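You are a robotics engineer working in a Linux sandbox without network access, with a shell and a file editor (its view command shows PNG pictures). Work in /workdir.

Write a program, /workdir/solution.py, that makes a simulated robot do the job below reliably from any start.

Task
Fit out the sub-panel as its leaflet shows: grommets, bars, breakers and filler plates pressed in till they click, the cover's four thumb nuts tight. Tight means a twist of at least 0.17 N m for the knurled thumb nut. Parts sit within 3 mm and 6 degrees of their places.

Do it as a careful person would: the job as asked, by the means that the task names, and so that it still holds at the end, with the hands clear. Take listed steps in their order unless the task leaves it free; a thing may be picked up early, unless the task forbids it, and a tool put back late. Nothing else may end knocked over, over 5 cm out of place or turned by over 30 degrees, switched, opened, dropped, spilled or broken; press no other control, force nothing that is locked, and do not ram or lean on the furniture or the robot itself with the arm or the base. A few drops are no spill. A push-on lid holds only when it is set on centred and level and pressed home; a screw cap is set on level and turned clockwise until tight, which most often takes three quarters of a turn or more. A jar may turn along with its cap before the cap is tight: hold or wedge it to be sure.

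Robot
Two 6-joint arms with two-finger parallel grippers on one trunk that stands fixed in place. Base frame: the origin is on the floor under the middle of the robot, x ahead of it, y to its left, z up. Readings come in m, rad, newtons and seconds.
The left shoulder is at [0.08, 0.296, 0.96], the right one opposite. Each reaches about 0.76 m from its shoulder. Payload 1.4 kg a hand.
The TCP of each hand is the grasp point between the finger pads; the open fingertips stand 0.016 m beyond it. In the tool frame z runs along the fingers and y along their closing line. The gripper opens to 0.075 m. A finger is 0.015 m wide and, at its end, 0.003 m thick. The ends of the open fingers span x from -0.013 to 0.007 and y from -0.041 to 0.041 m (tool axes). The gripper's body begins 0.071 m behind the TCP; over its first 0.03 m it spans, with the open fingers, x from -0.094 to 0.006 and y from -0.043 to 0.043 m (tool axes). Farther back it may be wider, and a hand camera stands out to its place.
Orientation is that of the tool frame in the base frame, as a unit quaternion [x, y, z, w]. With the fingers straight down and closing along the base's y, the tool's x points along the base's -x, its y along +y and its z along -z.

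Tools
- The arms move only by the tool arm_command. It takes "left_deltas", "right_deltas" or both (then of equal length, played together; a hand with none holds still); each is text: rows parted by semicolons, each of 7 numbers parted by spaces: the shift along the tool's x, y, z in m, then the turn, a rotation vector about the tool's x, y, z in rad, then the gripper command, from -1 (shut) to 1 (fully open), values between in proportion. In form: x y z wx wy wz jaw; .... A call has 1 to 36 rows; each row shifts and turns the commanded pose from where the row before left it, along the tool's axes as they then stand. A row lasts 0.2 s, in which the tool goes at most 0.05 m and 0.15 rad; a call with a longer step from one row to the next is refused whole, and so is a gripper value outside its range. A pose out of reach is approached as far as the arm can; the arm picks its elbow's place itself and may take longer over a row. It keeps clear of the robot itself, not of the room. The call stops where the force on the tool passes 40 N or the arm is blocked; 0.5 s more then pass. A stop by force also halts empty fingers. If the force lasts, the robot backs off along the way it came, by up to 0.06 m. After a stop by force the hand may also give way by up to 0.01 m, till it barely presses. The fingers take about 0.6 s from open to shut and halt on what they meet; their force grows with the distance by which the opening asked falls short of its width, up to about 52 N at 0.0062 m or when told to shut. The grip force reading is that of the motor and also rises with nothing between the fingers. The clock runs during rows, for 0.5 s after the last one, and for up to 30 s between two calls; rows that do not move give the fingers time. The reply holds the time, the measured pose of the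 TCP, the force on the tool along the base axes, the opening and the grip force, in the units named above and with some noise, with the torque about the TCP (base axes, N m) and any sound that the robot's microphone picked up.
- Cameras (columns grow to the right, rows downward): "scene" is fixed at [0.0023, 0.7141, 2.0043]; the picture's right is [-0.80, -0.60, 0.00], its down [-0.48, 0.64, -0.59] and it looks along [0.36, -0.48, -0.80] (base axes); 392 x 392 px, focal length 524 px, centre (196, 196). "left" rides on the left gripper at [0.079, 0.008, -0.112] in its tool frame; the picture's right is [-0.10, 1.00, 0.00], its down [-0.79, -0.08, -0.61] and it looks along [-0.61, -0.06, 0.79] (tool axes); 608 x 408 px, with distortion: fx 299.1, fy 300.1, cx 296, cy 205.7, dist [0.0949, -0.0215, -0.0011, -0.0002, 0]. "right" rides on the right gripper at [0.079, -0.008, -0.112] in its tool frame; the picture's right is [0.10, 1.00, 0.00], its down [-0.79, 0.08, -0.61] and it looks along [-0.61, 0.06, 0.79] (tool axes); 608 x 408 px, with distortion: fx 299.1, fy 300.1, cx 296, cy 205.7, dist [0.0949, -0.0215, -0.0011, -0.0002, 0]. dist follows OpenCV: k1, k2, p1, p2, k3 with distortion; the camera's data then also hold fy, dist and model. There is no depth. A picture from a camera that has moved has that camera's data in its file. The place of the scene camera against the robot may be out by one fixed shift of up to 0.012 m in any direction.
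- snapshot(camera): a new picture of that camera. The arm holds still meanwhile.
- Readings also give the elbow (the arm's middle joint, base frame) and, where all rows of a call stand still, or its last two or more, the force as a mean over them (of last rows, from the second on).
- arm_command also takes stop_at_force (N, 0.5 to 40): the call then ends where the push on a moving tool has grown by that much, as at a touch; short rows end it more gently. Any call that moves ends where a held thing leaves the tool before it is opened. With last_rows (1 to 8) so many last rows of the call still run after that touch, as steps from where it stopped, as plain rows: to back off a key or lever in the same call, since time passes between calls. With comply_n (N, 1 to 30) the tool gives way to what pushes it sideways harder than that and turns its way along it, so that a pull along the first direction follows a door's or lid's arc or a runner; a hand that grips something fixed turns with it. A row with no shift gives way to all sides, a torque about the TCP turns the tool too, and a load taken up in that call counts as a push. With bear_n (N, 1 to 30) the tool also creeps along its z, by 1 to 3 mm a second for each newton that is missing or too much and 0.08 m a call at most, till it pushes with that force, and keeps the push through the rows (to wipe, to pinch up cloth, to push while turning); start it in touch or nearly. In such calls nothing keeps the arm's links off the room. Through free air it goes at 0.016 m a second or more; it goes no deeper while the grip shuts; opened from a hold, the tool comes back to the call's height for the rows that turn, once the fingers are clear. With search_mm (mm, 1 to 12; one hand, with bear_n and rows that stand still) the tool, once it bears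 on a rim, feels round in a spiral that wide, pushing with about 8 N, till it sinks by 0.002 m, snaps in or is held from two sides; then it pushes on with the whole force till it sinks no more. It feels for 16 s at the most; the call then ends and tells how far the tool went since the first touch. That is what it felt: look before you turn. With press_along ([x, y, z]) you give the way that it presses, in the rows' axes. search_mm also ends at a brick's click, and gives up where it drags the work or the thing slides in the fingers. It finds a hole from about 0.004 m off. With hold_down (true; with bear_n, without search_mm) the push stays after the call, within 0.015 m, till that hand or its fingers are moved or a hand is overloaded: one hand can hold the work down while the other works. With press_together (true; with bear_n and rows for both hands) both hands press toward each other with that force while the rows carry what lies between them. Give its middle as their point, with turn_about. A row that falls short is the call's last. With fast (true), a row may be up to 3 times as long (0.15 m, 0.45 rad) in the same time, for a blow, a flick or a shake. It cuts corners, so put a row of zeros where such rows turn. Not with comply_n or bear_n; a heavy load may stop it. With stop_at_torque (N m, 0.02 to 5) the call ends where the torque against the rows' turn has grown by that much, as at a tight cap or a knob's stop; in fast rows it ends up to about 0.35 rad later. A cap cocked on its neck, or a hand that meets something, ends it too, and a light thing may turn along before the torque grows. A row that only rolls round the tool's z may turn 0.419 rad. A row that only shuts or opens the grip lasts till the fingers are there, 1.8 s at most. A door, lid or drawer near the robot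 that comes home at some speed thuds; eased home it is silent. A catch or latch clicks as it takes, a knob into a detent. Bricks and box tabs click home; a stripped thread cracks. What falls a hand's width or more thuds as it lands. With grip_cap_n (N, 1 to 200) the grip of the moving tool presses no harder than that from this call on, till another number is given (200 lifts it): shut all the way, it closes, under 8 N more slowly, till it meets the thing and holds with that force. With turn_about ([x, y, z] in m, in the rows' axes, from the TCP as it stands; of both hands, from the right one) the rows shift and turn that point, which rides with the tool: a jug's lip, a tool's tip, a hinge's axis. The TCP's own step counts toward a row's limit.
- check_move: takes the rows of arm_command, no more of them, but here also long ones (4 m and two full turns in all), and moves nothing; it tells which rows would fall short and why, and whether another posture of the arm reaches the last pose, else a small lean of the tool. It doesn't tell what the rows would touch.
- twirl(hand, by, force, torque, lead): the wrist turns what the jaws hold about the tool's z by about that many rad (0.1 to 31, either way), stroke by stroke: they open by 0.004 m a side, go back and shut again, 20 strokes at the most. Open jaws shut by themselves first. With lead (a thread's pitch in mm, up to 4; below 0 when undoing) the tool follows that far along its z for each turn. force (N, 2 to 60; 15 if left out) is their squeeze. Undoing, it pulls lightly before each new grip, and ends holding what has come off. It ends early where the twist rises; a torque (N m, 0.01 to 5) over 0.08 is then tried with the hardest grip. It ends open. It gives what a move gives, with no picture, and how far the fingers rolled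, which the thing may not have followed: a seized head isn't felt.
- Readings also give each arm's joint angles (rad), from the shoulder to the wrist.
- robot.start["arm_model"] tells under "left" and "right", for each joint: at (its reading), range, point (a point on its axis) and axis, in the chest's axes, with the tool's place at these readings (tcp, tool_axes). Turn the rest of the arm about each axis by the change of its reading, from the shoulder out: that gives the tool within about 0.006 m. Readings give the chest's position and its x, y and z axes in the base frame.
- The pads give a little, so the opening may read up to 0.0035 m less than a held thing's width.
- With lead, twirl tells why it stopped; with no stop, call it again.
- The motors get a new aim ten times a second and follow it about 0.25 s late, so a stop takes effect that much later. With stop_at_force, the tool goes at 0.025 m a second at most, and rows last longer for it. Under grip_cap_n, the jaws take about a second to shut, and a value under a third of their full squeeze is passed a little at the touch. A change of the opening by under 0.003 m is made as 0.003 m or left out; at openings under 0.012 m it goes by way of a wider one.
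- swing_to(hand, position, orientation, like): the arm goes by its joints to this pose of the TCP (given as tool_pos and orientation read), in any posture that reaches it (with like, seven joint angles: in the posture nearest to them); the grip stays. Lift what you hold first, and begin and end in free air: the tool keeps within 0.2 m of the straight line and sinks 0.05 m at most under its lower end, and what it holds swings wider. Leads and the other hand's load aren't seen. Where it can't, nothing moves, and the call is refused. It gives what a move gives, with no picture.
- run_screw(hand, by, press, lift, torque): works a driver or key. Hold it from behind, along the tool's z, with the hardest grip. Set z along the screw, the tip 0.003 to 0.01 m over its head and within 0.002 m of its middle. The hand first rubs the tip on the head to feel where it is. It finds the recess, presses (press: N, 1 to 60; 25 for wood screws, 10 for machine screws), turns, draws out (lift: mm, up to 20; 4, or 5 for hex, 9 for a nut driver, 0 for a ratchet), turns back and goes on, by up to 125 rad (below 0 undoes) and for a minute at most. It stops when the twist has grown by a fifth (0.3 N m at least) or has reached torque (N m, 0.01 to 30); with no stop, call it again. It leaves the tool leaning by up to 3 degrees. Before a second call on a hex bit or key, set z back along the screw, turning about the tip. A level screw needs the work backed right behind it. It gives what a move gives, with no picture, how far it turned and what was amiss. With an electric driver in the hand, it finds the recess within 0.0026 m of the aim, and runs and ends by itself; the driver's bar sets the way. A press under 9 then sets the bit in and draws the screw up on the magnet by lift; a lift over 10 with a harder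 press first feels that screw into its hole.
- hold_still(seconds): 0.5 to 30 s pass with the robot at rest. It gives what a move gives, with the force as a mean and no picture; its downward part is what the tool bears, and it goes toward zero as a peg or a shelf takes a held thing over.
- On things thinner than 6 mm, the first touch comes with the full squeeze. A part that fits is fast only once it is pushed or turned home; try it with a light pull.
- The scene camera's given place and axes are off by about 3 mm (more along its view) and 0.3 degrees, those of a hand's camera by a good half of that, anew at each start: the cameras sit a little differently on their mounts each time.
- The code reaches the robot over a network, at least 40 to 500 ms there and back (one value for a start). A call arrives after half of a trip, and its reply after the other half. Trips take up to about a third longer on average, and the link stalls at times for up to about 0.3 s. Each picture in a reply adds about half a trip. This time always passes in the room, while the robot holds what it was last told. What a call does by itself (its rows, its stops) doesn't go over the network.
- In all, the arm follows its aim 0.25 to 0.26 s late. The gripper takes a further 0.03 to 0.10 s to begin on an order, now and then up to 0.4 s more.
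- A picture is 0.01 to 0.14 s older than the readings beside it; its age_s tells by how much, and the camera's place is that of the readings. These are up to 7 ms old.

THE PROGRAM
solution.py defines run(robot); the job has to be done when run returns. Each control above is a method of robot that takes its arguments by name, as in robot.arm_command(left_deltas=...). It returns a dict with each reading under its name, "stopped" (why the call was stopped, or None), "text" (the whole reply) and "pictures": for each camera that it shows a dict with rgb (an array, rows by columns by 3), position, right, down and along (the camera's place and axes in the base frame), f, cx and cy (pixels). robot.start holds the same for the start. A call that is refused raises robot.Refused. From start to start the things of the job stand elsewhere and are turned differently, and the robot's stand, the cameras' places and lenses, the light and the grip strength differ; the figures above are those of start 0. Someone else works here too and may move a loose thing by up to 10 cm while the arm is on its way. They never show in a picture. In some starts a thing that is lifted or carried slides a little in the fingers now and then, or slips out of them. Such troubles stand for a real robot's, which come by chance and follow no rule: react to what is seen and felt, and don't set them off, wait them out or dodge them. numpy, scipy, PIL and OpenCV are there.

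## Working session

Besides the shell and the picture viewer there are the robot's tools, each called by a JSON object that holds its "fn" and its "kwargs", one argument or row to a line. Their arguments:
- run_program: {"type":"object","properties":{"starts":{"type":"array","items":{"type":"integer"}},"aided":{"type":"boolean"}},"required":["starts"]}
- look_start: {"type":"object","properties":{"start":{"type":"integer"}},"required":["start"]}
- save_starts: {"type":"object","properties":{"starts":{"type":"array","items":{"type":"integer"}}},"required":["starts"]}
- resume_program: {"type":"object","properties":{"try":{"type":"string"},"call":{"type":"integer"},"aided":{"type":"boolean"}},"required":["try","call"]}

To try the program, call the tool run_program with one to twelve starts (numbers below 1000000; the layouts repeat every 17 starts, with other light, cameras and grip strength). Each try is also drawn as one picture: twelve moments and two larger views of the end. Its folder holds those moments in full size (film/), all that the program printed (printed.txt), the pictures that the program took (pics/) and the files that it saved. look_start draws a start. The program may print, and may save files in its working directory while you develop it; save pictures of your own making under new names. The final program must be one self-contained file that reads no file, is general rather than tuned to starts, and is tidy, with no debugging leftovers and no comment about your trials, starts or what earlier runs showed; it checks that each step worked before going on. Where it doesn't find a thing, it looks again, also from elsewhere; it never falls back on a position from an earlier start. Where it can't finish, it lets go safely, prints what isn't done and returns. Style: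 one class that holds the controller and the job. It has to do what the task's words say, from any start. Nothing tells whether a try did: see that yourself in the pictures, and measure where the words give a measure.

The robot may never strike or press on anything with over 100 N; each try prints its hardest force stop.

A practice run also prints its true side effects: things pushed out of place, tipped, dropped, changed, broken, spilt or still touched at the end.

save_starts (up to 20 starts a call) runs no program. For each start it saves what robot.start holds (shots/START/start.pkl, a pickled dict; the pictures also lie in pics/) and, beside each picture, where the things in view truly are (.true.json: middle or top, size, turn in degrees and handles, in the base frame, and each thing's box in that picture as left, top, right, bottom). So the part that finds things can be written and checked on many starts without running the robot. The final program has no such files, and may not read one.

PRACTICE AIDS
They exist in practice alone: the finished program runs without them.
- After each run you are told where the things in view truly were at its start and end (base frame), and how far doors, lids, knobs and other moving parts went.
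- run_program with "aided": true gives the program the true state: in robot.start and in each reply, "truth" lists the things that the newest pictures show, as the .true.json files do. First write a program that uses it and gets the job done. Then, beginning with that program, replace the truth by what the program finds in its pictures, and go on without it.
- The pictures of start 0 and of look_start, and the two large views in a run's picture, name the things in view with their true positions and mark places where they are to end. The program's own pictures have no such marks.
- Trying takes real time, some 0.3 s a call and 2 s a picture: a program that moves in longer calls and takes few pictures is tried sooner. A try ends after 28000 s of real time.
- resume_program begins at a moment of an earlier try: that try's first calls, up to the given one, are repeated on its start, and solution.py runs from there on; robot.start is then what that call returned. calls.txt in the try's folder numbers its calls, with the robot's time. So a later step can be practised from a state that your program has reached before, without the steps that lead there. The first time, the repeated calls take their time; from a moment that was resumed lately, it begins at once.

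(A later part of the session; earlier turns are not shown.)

```bash
cd /workdir; cat src/g_find.py src/h_plan.py
```

```text
    # ------------------------------------------------------------ finding the parts

    def scene(self, without=None):
        return [(TABLE, frame((0, 0, TABLE_Z))), (PANEL, self.panel)] + [
            (part.kind.model, part.pose) for part in self.parts if part is not without]

    def around(self, view, pose, without=None):
        """What may hide or border a thing at this pose, in the camera's frame."""
        back, toward = inv(view.pose), pose[:3, 3] - view.pose[:3, 3]
        things = self.scene(without)
        offsets = np.array([put(T, model.corners.mean(0)) for model, T in things]) - view.pose[:3, 3]
        reach = np.array([norm(model.high - model.low) / 2 + 0.09 for model, _ in things])
        near = norm(np.cross(offsets, toward / norm(toward))) < reach
        return [(model, back @ T) for (model, T), keep in zip(things, near) if keep]

    @staticmethod
    def total_gain(views, dots, poses):
        total = np.zeros(len(poses))
        for view in views:
            P = put(inv(view.pose), poses[:, :3, 3])
            seen = np.flatnonzero((np.abs(pixels(view, P) - view.size / 2) < view.size / 2 + 40).all(1) & (norm(P) < 0.65))
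            for some in np.array_split(seen, len(seen) // 2000 + 1):
                gain, area = gains(view, dots, poses[some])
                total[some] += gain - area
        return total

    def seeds(self, views):
        """Places on the table where the pictures show something that is not yet accounted for."""
        spots = put(self.panel, np.c_[grid(np.arange(-0.6, 0.6, 0.007), np.arange(-0.28, 0.23, 0.007), [-0.008])])
        total, count = np.zeros(len(spots)), np.full(len(spots), 1e-3)
        for view in views:
            P = put(inv(view.pose), spots)
            u, v = (pixels(view, P) / COARSE + 0.5).clip(0, np.array(view.depth.shape[::-1]) - 1).astype(int).T
            weight = (P[:, Z] < view.depth[v, u] + 0.003) * (P[:, Z] > 0) * (norm(P) < 0.65) / norm(P) ** 4
            total, count = total + weight * view.gain[v, u].max(1), count + weight
        return spots[total / count > 1.0, :2]

    def refine(self, views, offer):
        """Climb from a rough pose on the table to the best gain near it."""
        kind, place = offer.kind, twist(offer.pose @ inv(offer.rest.pose))[[0, 1, 5]]
        steps = grid((0, -0.5, 0.5), (0, -0.5, 0.5), np.array([0, -1, 1]) / kind.radius if kind.turns else [0])
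        for span in (1, 1, 0.5, 0.5, 0.25):
            places = place + span * kind.step * steps
            gain = self.total_gain(views, offer.rest.dots, flat_poses(places, TABLE_Z) @ offer.rest.pose)
            place = places[gain.argmax()]
        offer.pose, offer.merit = flat_poses(place, TABLE_Z) @ offer.rest.pose, gain.max()

    def fit_lying(self, view, part, closely=False):
        """Fit a part that lies on something level to one view's edges."""
        prior, up = stiffness(0.005, 0.08 if part.kind.turns else 0.002, frame(part.kind.middle)), part.pose[Z, :3]
        prior += stiffness((1, 1, 0.002 if closely else 0.001), (0.005, 0.005, 9), frame(part.kind.middle) @ inv(part.pose * (1, 1, 1, 0) + np.diag((0, 0, 0, 1))))
        problem = view, part.kind.model, inv(view.pose) @ part.pose, self.around(view, part.pose, part), prior
        return seek(*problem) if closely else fit(*problem, (6, 3, 1.5))

    def recheck(self, view, part):
        """Set a lying part's pose as a close view shows it; gives how well they agree."""
        found = self.fit_lying(view, part, closely=True)
        if not found:
            return 0
        middle, shift = put(part.pose, part.kind.middle), view.pose @ found.T @ inv(part.pose)
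        log(f'   recheck {found.score:.2f} {found.count}', ((put(shift, middle) - middle) * 1000).round(1), (twist(shift)[3:] * 1000).round())  #dbg
        if found.score > 0.35:
            part.pose = frame(put(shift, middle)) @ about(Z, twist(shift)[5]) @ frame(-middle) @ part.pose
        return found.score

    def sharpen(self, views, part):
        """Set a lying part's pose from the edges in the nearest views; gives how well they agree with it."""
        middle, found = put(part.pose, part.kind.middle), []
        for view in sorted(views, key=lambda view: norm(view.pose[:3, 3] - middle)):
            f = self.fit_lying(view, part) if len(found) < 3 else None
            if f and f.count > len(part.kind.model.marks) / 14:
                if f.score < 0.25 and not found:
                    return f.score
                shift = view.pose @ f.T @ inv(part.pose)
                found.append([*(put(shift, middle) - middle)[:2], twist(shift)[5], f.score, f.count / f.T[Z, 3] ** 4])
        if not found:
            return 0
        found = np.array(found)
        x, y, yaw = np.average(found[:, :3], 0, found[:, 4] * found[:, 3] ** 4 + 1e-9)
        part.pose = frame(middle + (x, y, 0)) @ about(Z, yaw) @ frame(-middle) @ part.pose
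        return np.average(found[:, 3], 0, found[:, 4])

    def find_parts(self, views):
        """Add the parts that are not yet known. The best offer is checked ever more closely till it is taken or dropped."""
        for view in views:
            explain(view, self.scene())
        for family in FAMILIES:
            seeds = self.seeds(views)
            offers = [offer for kind in family if self.missing(kind) and len(seeds) for offer in self.offers(views, kind, seeds)]
            patience = 60 * sum(self.missing(kind) for kind in family)
            while offers and patience:
                patience -= 1
                best = offers.pop(np.argmax([offer.merit for offer in offers]))
                if best.stage == 0:
                    self.refine(views, best)
                elif best.stage == 1:
                    best.score = self.sharpen(views, best)
                    best.merit = self.total_gain(views, best.rest.dots, best.pose[None])[0] * min(1, best.score / 0.62) ** 2
                else:
                    log('found', best.kind.name, put(best.pose, best.kind.middle).round(3), f'{best.score:.2f} {best.merit:.0f}')  #dbg
                    self.parts.append(best)
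                    for view in views:
                        explain(view, [(best.kind.model, best.pose)], afresh=False)
                    offers = [offer for offer in offers if self.missing(offer.kind) and not overlap(offer, best)]
                    continue
                best.stage += 1
                twin = any(o.kind is best.kind and o.stage >= best.stage and norm(twist(inv(o.pose) @ best.pose) * (1, 1, 1, 0.03, 0.03, 0.03)) < 0.003 for o in offers)
                if best.merit > 0 and best.score > 0.35 and not twin and not any(overlap(best, part) for part in self.parts):
                    offers.append(best)

    def missing(self, kind):
        return kind.count - sum(part.kind is kind for part in self.parts)

    def offers(self, views, kind, seeds):
        """Rough poses of a kind of part that suit the pictures better than those next to them."""
        yaws = np.arange(0, 2 * np.pi / kind.turns, min(0.35, 2 * kind.step / kind.radius)) if kind.turns else np.zeros(1)
        seeds = np.unique(np.round(seeds / kind.step), axis=0) * kind.step
        places = np.c_[np.repeat(seeds, len(yaws), 0), np.tile(yaws, len(seeds))]
        found = []
        for rest in kind.rests:
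            poses = flat_poses(places, TABLE_Z) @ rest.pose
            gain = np.zeros(len(poses))
            likely = self.total_gain(views, rest.key, poses) > 0 if len(rest.key) else gain == 0
            gain[likely] = self.total_gain(views, rest.few, poses[likely])
            while gain.max() > 0:
                i = gain.argmax()
                found.append(NS(kind=kind, rest=rest, pose=poses[i], merit=gain[i], stage=0, score=1))
                same_way = np.cos((places[:, 2] - places[i, 2]) * kind.turns) > 0.7
                gain[(norm(places[:, :2] - places[i, :2]) < 2.5 * kind.step) & same_way] = 0
        return found

    # ------------------------------------------------------------ planning how to hold a part

    def other(self, hand):
        return self.hands[hand is self.hands[0]]

    def obstacles(self, without=None):
        return self.scene(without) + self.bounds + [(TRUNK, np.eye(4))]

    def ease(self, hand, poses, grips, things=None, spare=0.01):
        """From 0 to 1 for each pose of a part and each grip: how well the hand gets there from above."""
        tools = poses[:, None] @ grips.tool
        score = np.min([slack(hand.arm, self.joints(hand, lifted(tools, h))) for h in (0, 0.05)], 0)
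        score = np.sqrt((score / 0.35).clip(0, 1))
        if things is not None:
            score *= (0.6 - 0.4 * tools[..., Z, Z]) * (tools[..., Z, Z] < -0.4)
            i, k = np.nonzero(score)
            room = hand_room(things, lifted(tools[i, k], 0.003), np.minimum(grips.width[k] + spare, FULL_OPENING))
            room = np.minimum(room, self.wrist_room(hand, self.joints(hand, tools[i, k])))
            score[i, k] *= ((room - 0.0015) / 0.004).clip(0, 1)
        return score

    def stages(self, part):
        """Free places on the table where a part can be stood to be taken anew, each with its yaws."""
        things, kind = self.scene(part)[1:], part.kind
        spots = grid(np.arange(0.2, 0.75, 0.02), np.arange(-0.55, 0.55, 0.02), [TABLE_Z + 0.005])
        inside = -(spots[:, :2] @ self.area[:, :2].T + self.area[:, 2]).max(1)
        free = np.minimum(gaps(things, spots, 0.15), 3 * inside + 0.02)
        free -= 0.012 + (kind.model.high - kind.model.low)[:2].min() / 2
        free, places = free.clip(0, 0.04) / (0.2 + norm(spots[:, :2] - (0.35, 0))), []
        while len(places) < 12 and free.any():
            spot = spots[free.argmax()]
            free[norm(spots - spot) < 0.08] = 0
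            poses = flat_poses(grid([spot[X]], [spot[Y]], np.radians(np.arange(0, 360, 15))), TABLE_Z)
            corners = put(poses, kind.model.corners)[..., :2]
            fits = (corners @ self.area[:, :2].T + self.area[:, 2]).max((1, 2)) < 0.02
            poses = poses[fits & (gaps(things, put(poses, kind.few[:, :3])).min(1) > 0.012)]
            places += [poses] * (len(poses) > 0)
        return places

    def meetings(self, hand, grips):
        """How well a hand can hold a part by each grip at each of the poses for handing over."""
        tools = MEETINGS[:, None] @ grips.tool
        high = (put(tools, WRIST.corners).min(-2)[..., [X, Z]] > (0.15, TABLE_Z + 0.13)).all(-1)
        return self.ease(hand, MEETINGS, grips) * high * (tools[..., Y, Z] * hand.side < 0.1)

    @staticmethod
    def apart(first, second):
        """From 0 to 1 for each pair of grips: how much room two hands on one part leave each other."""
        room = np.zeros((len(first.tool), len(second.tool)))
        for i, (tool, width) in enumerate(zip(first.tool, first.width)):
            k = np.flatnonzero(second.tool[:, :3, Z] @ tool[:3, Z] < 0.3)
            things = hand_shapes(width, tool)[:2] + hand_shapes(width + 0.012, tool)
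            room[i, k] = hand_room(things, second.tool[k], np.minimum(second.width[k] + 0.012, FULL_OPENING))
        return ((room - 0.002) / 0.006).clip(0, 1)

    def prospects(self, hand, part, grips, task, depth, memo):
        """For each grip: how well the part gets from there to its seat with so many changes of grip, and the next step."""
        things, full = self.obstacles(part), grips_of(part.kind.name)
        seats = self.panel @ task.seat @ spins(part.kind)
        score = np.zeros((len(seats), len(grips.tool)))
        score[:, grips.seats] = self.ease(hand, seats, subset(grips, grips.seats), things, 0.006)
        value, steps = score.max(0), [NS(how='seat', pose=seats[i]) for i in score.argmax(0)]
        if not depth:
            return value, steps
        onward = {}
        for each in self.hands:
            if (each.name, depth) not in memo:
                memo[each.name, depth] = self.prospects(each, part, full, task, depth - 1, memo)[0] * full.worth
            useful = np.argsort(-memo[each.name, depth])[:min(80, np.count_nonzero(memo[each.name, depth]))]
            onward[each.name] = subset(full, useful), memo[each.name, depth][useful]

        def offer(scores, step):
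            for k in np.flatnonzero(scores > value):
                value[k], steps[k] = scores[k], step(k)

        takes, worth = onward[self.other(hand).name]
        if part.kind.radius > 0.035 and len(worth):
            mine, its = self.meetings(hand, grips), self.meetings(self.other(hand), takes)
            both = np.array([(column[:, None] * its).max(0) for column in mine.T])
            pairs = 0.6 * both * self.apart(grips, takes) * worth
            offer(pairs.max(1), lambda k: NS(how='hand over', grip=subset(takes, pairs[k].argmax()),
                                             pose=MEETINGS[(mine[:, k] * its[:, pairs[k].argmax()]).argmax()]))
        if 'stages' not in memo:
            memo['stages'] = self.stages(part)
        for poses in memo['stages'] if value.max() < 0.4 else ():
            after = np.max([(self.ease(each, poses, onward[each.name][0], things) * onward[each.name][1]).max(1, initial=0)
                            for each in self.hands], 0)
            if after.any():
                best = np.argsort(-after)[:np.count_nonzero(after)]
                poses, after = (poses[best], after[best, None]) if part.kind.turns else (poses, after.max())
                score = 0.5 * self.ease(hand, poses, grips, things) * after
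                offer(score.max(0), lambda k: NS(how='stand', pose=poses[score[:, k].argmax()]))
        return value, steps

    def best_pick(self, part, task, depth):
        """The hand and grip to take a part with, and how well the whole way to its seat promises to go."""
        grips, poses, best, memo = grips_of(part.kind.name), part.pose @ spins(part.kind), NS(value=0), {}
        for hand in self.hands:
            score = self.ease(hand, poses, grips, self.obstacles(part)) * grips.worth
            able = np.flatnonzero(score.any(0))
            if len(able):
                value, steps = self.prospects(hand, part, subset(grips, able), task, depth, memo)
                value *= score.max(0)[able]
                k = value.argmax()
                if value[k] > best.value:
                    best = NS(value=value[k], hand=hand, part=part, grip=subset(grips, able[k]), step=steps[k],
                              pick=score.max(0)[able[k]],  #dbg
                              pose=poses[score[:, able[k]].argmax()])
        return best
```

```bash
cd /workdir; cat src/i_act.py src/j_seat.py; cat tools/x3.py tools/dbg.py tools/res.py tools/build.py; cat /tmp/e1.py
```

```text
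    # ------------------------------------------------------------ looking

    def survey(self):
        """Look over the table with both hands, calibrate the arms on the panel and find the parts."""
        views = []
        for hand in self.hands:
            self.fit_mount(self.view_of(hand, self.robot.start['pictures'][hand.name]))
        for hand in self.hands:
            hand.jaw = -1
            self.move(hand, [self.home(hand)])
        for hand in self.hands:
            for heading, reach, height, lean in SURVEY:
                heading = np.radians(heading) * hand.side
                at = 0.06 + reach * np.cos(heading), 0.3 * hand.side + reach * np.sin(heading), height
                self.move(hand, [self.joints(hand, aimed(at, heading, np.radians(lean)))])
                views.append(self.snapshot(hand))
            self.move(hand, [self.home(hand)])
        for view in views:
            found = self.spot_panel(view)
            if found:
                self.panel = view.pose @ found.T
                self.sight_panel(view, found)
        self.calibrate()
        self.sightings = []
        for view in views:
            self.check_panel(self.locate(view))
        self.calibrate()
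        for view in views:
            view.suits = rate_paints(self.locate(view))
        self.find_parts(views)
        self.area = ConvexHull(np.vstack([put(T, model.corners)[:, :2] for model, T in self.scene()[1:]])).equations

    def check_panel(self, view):
        back = inv(view.pose)
        others = [(model, back @ T) for model, T in self.scene()[2:]]
        found = fit(view, PANEL, back @ self.panel, others)
        if found and found.score > 0.45 and found.count > 250:
            self.sight_panel(view, found)
        return found

    def look(self, hand, tag=''):
        """A new picture; where it shows the panel, it adds to the calibration."""
        self.carry()
        view, count = self.snapshot(hand), len(self.sightings)
        found = self.check_panel(view)
        if len(self.sightings) > count:
            off = twist(inv(self.panel) @ view.pose @ found.T)  #dbg
            self.calibrate()
            self.locate(view)
            self.carry()
            log(f'   panel {found.score:.2f} {found.count}', (off * 1000).round(1), (twist(inv(self.panel) @ view.pose @ found.T) * 1000).round(1))  #dbg
        keep(self, view, tag)  #dbg
        return view

    def vantages(self, hand, spot, distances):
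        """Clear postures that have a spot in the free half of the picture, and the camera's pose at each."""
        toward = np.arctan2(*(spot - hand.arm.links[0])[[Y, X]])
        heading, lean, roll, ahead = grid(toward + np.radians([-60, -30, 0, 30, 60]), np.radians([-20, 0, 18, 36, 54, 72]),
                                          np.radians([-100, -50, 0, 50, 100]), distances).T
        tools = aimed(spot, heading, lean, roll) @ frame(np.outer(ahead, (0.25, 0, -1)) - (0.045, 0, 0))
        postures = self.joints(hand, tools)
        postures = postures[slack(hand.arm, postures) > 0.15]
        postures = postures[self.room_along(hand, postures) > 0.012] if len(postures) else postures
        return postures, self.tool(hand, postures) @ self.camera_mount(hand)

    def in_sight(self, camera, spots, without=None):
        """Which of these spots a camera at this pose would see."""
        back = inv(camera)
        P = put(back, spots)
        rays = P / np.maximum(P[:, 2:], 1e-3)
        framed = (np.abs(rays[:, :2]) < (0.85, 0.58)).all(1) & ((rays[:, Y] < -0.17) | (np.abs(rays[:, X]) > 0.25 + 0.6 * rays[:, Y]))
        framed[framed] = cast([(model, back @ T) for model, T in self.scene(without)[1:]], rays[framed]).depth > P[framed, Z] - 0.003
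        return framed

    def carry(self):
        for hand in self.hands:
            if hand.held:
                hand.held.pose = self.tool(hand) @ inv(hand.grip.tool)

    def fit_held(self, view, hand):
        """See how a part sits in the fingers; it can only have slid and turned between the pads."""
        part, mount = hand.held, self.camera_mount(hand)
        others = hand_shapes(hand.width, inv(mount), PALM) + self.around(view, part.pose, part)
        prior = stiffness((0.003, 0.0004, 0.003), (0.01, 0.07, 0.01), hand.grip.tool @ frame(PAD))
        found = seek(view, part.kind.model, inv(hand.grip.tool @ mount), others, prior)
        if found:
            log(f'   held {found.score:.2f} {found.count}', (twist(inv(hand.grip.tool @ frame(PAD)) @ inv(mount @ found.T) @ frame(PAD)) * 1000).round(1))  #dbg
        if found and found.score > 0.3:
            hand.grip.tool = inv(mount @ found.T)
            self.carry()
            return True
        return False

    # ------------------------------------------------------------ taking, handing over and standing a part

    def close_on(self, hand, part, grip):
        self.set_jaw(hand, 0)
        log(f'   closed {hand.width * 1000:.1f} of {grip.width * 1000:.1f}', self.reading[hand.name + '_grip_force'])  #dbg
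        if not -0.004 < hand.width - grip.width < 0.003:
            return False
        hand.held, hand.grip = part, NS(**vars(grip))
        return True

    def let_go(self, hand, spare):
        self.carry()
        self.set_jaw(hand, hand.grip.width + spare)
        hand.held, hand.load = None, 0

    def pick(self, plan):
        hand, part, grip = plan.hand, plan.part, plan.grip
        part.pose, hand.jaw = plan.pose, min(1, 2 * (grip.width + 0.01) / FULL_OPENING - 1)
        self.rest(self.other(hand))
        self.travel(hand, self.joints(hand, lifted(part.pose @ grip.tool, 0.05)))
        self.recheck(self.look(hand, 'pick'), part)
        T = part.pose @ grip.tool
        above = lifted(T, put(part.pose, part.kind.model.corners)[:, Z].max() + 0.011 - put(T, PAD)[Z])
        self.slide(hand, above)
        self.settle(hand, above, 0.0015)
        self.slide(hand, T)
        self.settle(hand, T, 0.0013, tries=4)
        closed = self.close_on(hand, part, grip)
        if not closed:
            self.set_jaw(hand, grip.width + 0.01)
        hand.load = part.kind.weight * closed
        self.slide(hand, lifted(T, 0.05))
        return closed and self.fit_held(self.look(hand, 'held'), hand)

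    def hand_over(self, hand, step):
        taker, part, grip = self.other(hand), hand.held, step.grip
        self.rest(taker)
        self.travel(hand, self.joints(hand, step.pose @ hand.grip.tool))
        self.carry()
        taker.jaw, back = min(1, 2 * (grip.width + 0.012) / FULL_OPENING - 1), frame((0, 0, -0.05))
        self.travel(taker, self.joints(taker, part.pose @ grip.tool @ back))
        view = self.look(taker, 'offer')
        others = hand_shapes(hand.width, inv(view.pose) @ self.tool(hand), PALM)
        found = seek(view, part.kind.model, inv(view.pose) @ part.pose, others, stiffness(0.003, 0.025, frame(part.kind.middle)))
        log(f'   offered {found.score:.2f} {found.count}', (twist(inv(part.pose) @ view.pose @ found.T) * 1000).round(1))  #dbg
        T = (view.pose @ found.T if found and found.score > 0.3 else part.pose) @ grip.tool
        near = T @ frame((0, 0, -0.02))
        self.slide(taker, near)
        self.settle(taker, near, 0.0015)
        self.slide(taker, T)
        self.settle(taker, T, 0.0012, tries=5)
        if not self.close_on(taker, part, grip):
            self.set_jaw(taker, grip.width + 0.012)
            self.slide(taker, T @ back)
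            return False
        self.let_go(hand, 0.012)
        self.slide(hand, self.tool(hand) @ frame((0, 0, -0.06)))
        self.rest(hand)
        return self.fit_held(self.look(taker, 'taken'), taker)

    def stand(self, hand, step):
        T = step.pose @ hand.grip.tool
        self.rest(self.other(hand))
        self.travel(hand, self.joints(hand, lifted(T, 0.05)))
        self.slide(hand, lifted(T, 0.005))
        self.settle(hand, lifted(T, 0.005), 0.002)
        self.slide(hand, lifted(T, -0.003), 0.004, free=False)
        part = hand.held
        self.let_go(hand, 0.01)
        part.pose = flat_poses(twist(part.pose)[[0, 1, 5]], TABLE_Z)
        self.slide(hand, lifted(T, 0.05))
        self.recheck(self.look(hand, 'stood'), part)

    def bring(self, task):
        """Get a part for a task into a hand, held so that it can be seated; gives the hand and the seat."""
        for _ in range(6):
            hand = next((hand for hand in self.hands if hand.held), None)
            if hand is None:
                for depth in range(3):
                    plan = max([self.best_pick(part, task, depth) for part in self.parts
                                if part.kind is task.kind and not hasattr(part, 'task')], key=lambda plan: plan.value, default=NS(value=0))
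                    if plan.value > 0.3 * 0.4 ** depth:
                        break
                if not plan.value:
                    return None
                log(f'pick {task.kind.name} {plan.hand.name} depth {depth} value {plan.value:.2f} then {plan.step.how}', put(plan.pose, task.kind.middle).round(3))  #dbg
                self.pick(plan)
                continue
            memo = {}
            for depth in range(3):
                (value,), (step,) = self.prospects(hand, hand.held, subset(hand.grip, None), task, depth, memo)
                if value > 0.2 * 0.4 ** depth:
                    break
            log(f'{step.how} {hand.name} depth {depth} value {value:.2f}')  #dbg
            if step.how == 'seat':
                return hand, inv(self.panel) @ step.pose
            self.hand_over(hand, step) if step.how == 'hand over' else self.stand(hand, step)


    # ------------------------------------------------------------ seating a part

    def hover(self, hand, seat):
        """Bring the held part over its seat (given on the panel), just clear of all that is there, checking both by eye."""
        part, heights = hand.held, np.arange(0.1, 0.012, -0.002)
        room = gaps(self.scene(part)[1:], put(lifted(self.panel @ seat, heights), part.kind.skin)).min(1)
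        height = heights[np.cumprod(room > 0.006).sum() - 1]
        self.rest(self.other(hand))
        self.travel(hand, self.joints(hand, lifted(self.panel @ seat @ hand.grip.tool, height + 0.02)))
        for _ in range(2):
            self.fit_held(self.look(hand, 'hover'), hand)
            self.settle(hand, lifted(self.panel @ seat @ hand.grip.tool, height), 0.001, inv(hand.grip.tool)[:3, 3])

    def lower(self, hand, T, point):
        """Let a point of the tool down over its place at T till a light push sinks it no more; gives its height."""
        lowest, stalls, trace = self.miss(hand, T, point)[Z], 0, []
        while stalls < 4 and lowest > -0.006:
            if stalls < 2:
                self.correct(hand, lifted(T, self.miss(hand, T, point)[Z] - 0.003 - 0.002 * stalls), point, 0, False)
            else:
                self.press(hand, T, 1.2 * (stalls - 1), point)
            height = self.miss(hand, T, point)[Z]
            lowest, stalls = (height, 0) if height < lowest - 0.001 else (lowest, stalls + 1)
            trace.append(('*' if stalls > 2 else '') + ' '.join(map(str, (self.panel[:3, :3].T @ self.miss(hand, T, point) * 1000).round(1))) + ' |')  #dbg
        log('   down', len(trace), *trace[-9:])  #dbg
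        return lowest

    def push_home(self, hand, seat):
        """Feel the held part into its seat and press ever harder till it clicks."""
        self.hover(hand, seat)
        T, point, self.clicked = self.panel @ seat @ hand.grip.tool, inv(hand.grip.tool)[:3, 3], False
        def st(t): log('  ', t, (self.panel[:3, :3].T @ self.miss(hand, T, point) * 1000).round(1), np.degrees(twist(inv(self.panel @ seat) @ self.tool(hand) @ inv(hand.grip.tool))[3:]).round(1), 'F', hand.force, self.clicked)  #dbg
        for offset in NUDGES:
            aim = frame(self.panel[:3, :2] @ offset) @ T
            if offset.any():
                self.settle(hand, lifted(aim, self.miss(hand, T, point)[Z] + 0.006), 0.0008, point)
            if self.lower(hand, aim, point) < 0.011:
                for force in range(5, 32, 4):
                    if hand.astray or self.press(hand, aim, force, point) < force:
                        self.bear(hand, min(force + 1, 30))
                    st(f'press {force} {hand.astray}')  #dbg
                    if self.clicked or force > 10 and self.miss(hand, T, point)[Z] > 0.0085:
                        break
            self.regain(hand, 0) if hand.astray else self.press(hand, aim, 0, point)
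            st('relaxed')  #dbg
            if self.clicked:
                break
            self.fit_held(self.look(hand, 'stuck'), hand)
            T, point = self.panel @ seat @ hand.grip.tool, inv(hand.grip.tool)[:3, 3]
        part = hand.held
        self.let_go(hand, 0.006)
        self.slide(hand, lifted(self.tool(hand), 0.05))
        part.pose = self.panel @ seat
        self.look(hand, 'left')
        return self.clicked

    def lay_cover(self, hand, seat):
        self.hover(hand, seat)
        T, point = self.panel @ seat @ hand.grip.tool, inv(hand.grip.tool)[:3, 3]
        log('   load', hand.force, hand.moment, (hand.bias * 1000).round())
        other = self.other(hand)
        for side in (0.19, 0.1):
            self.travel(other, self.joints(other, aimed(put(self.panel, (-other.side * 0.2, -side, 0.16)), -other.side * 0.7, 0.3)))
            self.look(other, 'aside')
        for offset in NUDGES:
            aim = frame(self.panel[:3, :2] @ offset) @ T
            if offset.any():
                self.settle(hand, lifted(aim, self.miss(hand, T, point)[Z] + 0.006), 0.0008, point)
            height = self.lower(hand, aim, point)
            self.look(other, 'aside')
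            if height < 0.004:
                break
        part = hand.held
        self.let_go(hand, 0.012)
        self.slide(hand, lifted(self.tool(hand), 0.05))
        part.pose = self.panel @ seat
        self.look(hand, 'left')
        return height < 0.004
def trial(robot,tasks,J=None):
    if J is None: J=Job(Recorder(robot)); J.survey()
    n=0
    for tk in [LEAFLET[i] for i in tasks]:
        checkpoint(J,tk.place)
        try:
            r=J.bring(tk)
            if r:
                part=r[0].held; checkpoint(J,'brought'); log('RESULT',tk.kind.name,tk.place,(J.lay_cover if tk.kind.name=='cover' else J.push_home)(*r)); part.task=tk
            else: log('RESULT none',tk.place)
        except Setback as e:
            log('SETBACK',e); n+=1
            for h in J.hands:
                if h.astray: J.regain(h)
            if n>1 or any(h.held for h in J.hands): return
    for h in J.hands: J.rest(h)
    checkpoint(J,'end')
import pickle as _pickle, time as _time
np.set_printoptions(suppress=True,linewidth=200)
_out=None; _rec=None; _n=[0,0.0]
def log(*a):
    global _out
    _out=_out or open('log.txt','w'); print('[%d %.0f]'%tuple(_n),*a,file=_out,flush=True)
class Recorder:
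    def __init__(s,robot):
        s.r=robot; s.Refused=robot.Refused; s.start=robot.start; s.f=open('rec.pkl','wb'); s.keep('start',{},robot.start)
    def keep(s,name,k,r):
        _pickle.dump((name,k,{a:({c:{x:y for x,y in p.items() if x!='rgb'} for c,p in b.items()} if a=='pictures' else b) for a,b in r.items()}),s.f); s.f.flush()
        _n[1]=r.get('time',_n[1])
    def __getattr__(s,name):
        def call(**k):
            r=getattr(s.r,name)(**k); _n[0]+=1; s.keep(name,k,r); return r
        return call
_views=[]
def keep(J,view,tag):
    name=lambda p:p.kind.name
    _pickle.dump(dict(call=_n[0],tag=tag,hand=view.hand.name,pose=view.pose,f=view.f,centre=view.centre,rgb=cv2.imencode('.png',view.rgb)[1],valid=np.packbits(view.valid),whole=np.packbits(view.whole),panel=J.panel,
        parts=[(name(p),p.pose) for p in J.parts],mount=J.camera_mount(view.hand),hands=[(h.name,J.tool(h),h.width,[i for i,p in enumerate(J.parts) if p is h.held]) for h in J.hands]),open('views.pkl','ab'))
    log('   view',len(_views),tag); _views.append(0)
import io as _io, base64 as _b64, zlib as _zlib
def _statics():
    out={}
    for n,k in KINDS.items():
        out['k'+n]=k
        for i,r in enumerate(k.rests): out['r%d'%i+n]=r
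    for i,t in enumerate(LEAFLET): out['t%d'%i]=t
    return out
def checkpoint(J,tag=''):
    ids={id(v):k for k,v in _statics().items()}
    class P(_pickle.Pickler):
        def persistent_id(s,o): return ids.get(id(o))
    b=_io.BytesIO(); P(b).dump({k:v for k,v in vars(J).items() if k not in('robot','reading','views')})
    open(f'state_{_n[0]}.txt','w').write(_b64.b64encode(_zlib.compress(b.getvalue())).decode()); log('CHECKPOINT',_n[0],tag)
def restore(robot,blob,n=0):
    S=_statics()
    class U(_pickle.Unpickler):
        def persistent_load(s,k): return S[k]
    J=Job.__new__(Job); vars(J).update(U(_io.BytesIO(_zlib.decompress(_b64.b64decode(blob)))).load()); J.robot=robot; J.reading=robot.start if robot else None; J.views=[]; _n[0]=n
    return J
# res.py RUN CALL FILE : build solution.py that restores the checkpoint and then runs FILE's go(robot,J)
import sys,glob,subprocess
run,call,f=sys.argv[1:4]
blob=open(glob.glob(f'/workdir/runs/{run}*/state_{call}.txt')[0]).read()
open('/tmp/x.py','w').write(open('/workdir/tools/x3.py').read()+'\n'+open(f).read()+f'\nBLOB="{blob}"\ndef run(robot):\n    J=restore(Recorder(robot),BLOB,{call}); go(robot,J)\n')
subprocess.run(['python3','/workdir/tools/build.py','/tmp/x.py'])
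import glob,sys,re
src=''.join(open(f).read() for f in sorted(glob.glob('/workdir/src/[a-y]_*.py')))
if __name__=='__main__':
    tail=open(sys.argv[1]).read() if len(sys.argv)>1 else ''
    open('/workdir/solution.py','w').write(src+'\n'+open('/workdir/tools/dbg.py').read()+'\n'+tail)
def thrust(self,hand,T,force,point):
    q = self.joints(hand, lifted(T, self.miss(hand, T, point)[Z]))
    push = -force * self.rates(hand, q, point)[Z] / SPRINGS
    shares=np.r_[np.linspace(0,1,11)[1:],1,1,1,np.linspace(1,0,8)[1:]][:,None]
    aims=q + hand.bias + (1 + FLEX) * shares * push + self.friction(hand, q) * np.tanh(shares*push / 0.004)
    log('lead',twist(inv(forward(hand.arm,q))@forward(hand.arm,aims[10])).round(3), (aims[10]-hand.arm.limits[:,0]).round(2),(hand.arm.limits[:,1]-aims[10]).round(2))
    hand.strain=np.zeros(6)
    self.send(hand,aims)
def go(robot,J):
    self=J; hand=J.hands[0]; seat=LEAFLET[17].seat
    (value,), (step,) = self.prospects(hand, hand.held, subset(hand.grip, None), LEAFLET[17], 0, {}); seat=inv(J.panel)@step.pose
    self.hover(hand, seat)
    T, point, self.clicked = self.panel @ seat @ hand.grip.tool, inv(hand.grip.tool)[:3, 3], False
    def st(t): log('  ', t, (self.panel[:3, :3].T @ self.miss(hand, T, point) * 1000).round(1), np.degrees(twist(inv(self.panel @ seat) @ self.tool(hand) @ inv(hand.grip.tool))[3:]).round(1), 'F', hand.force, self.clicked)
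    self.lower(hand,T,point)
    checkpoint(J,'lowered')
    for F in (12,16,20,24,28,32,36):
        try: thrust(J,hand,T,F,point)
        except Setback as e: log('SETBACK',e); J.regain(hand,0)
        st(f'thrust {F}')
        J.fit_held(J.look(hand,'t'),hand); T, point = self.panel @ seat @ hand.grip.tool, inv(hand.grip.tool)[:3, 3]
        st('refit')
    part=hand.held; J.let_go(hand,0.006); J.slide(hand,lifted(J.tool(hand),0.05)); part.task=LEAFLET[17]; J.look(hand,'left'); checkpoint(J,'end')
```

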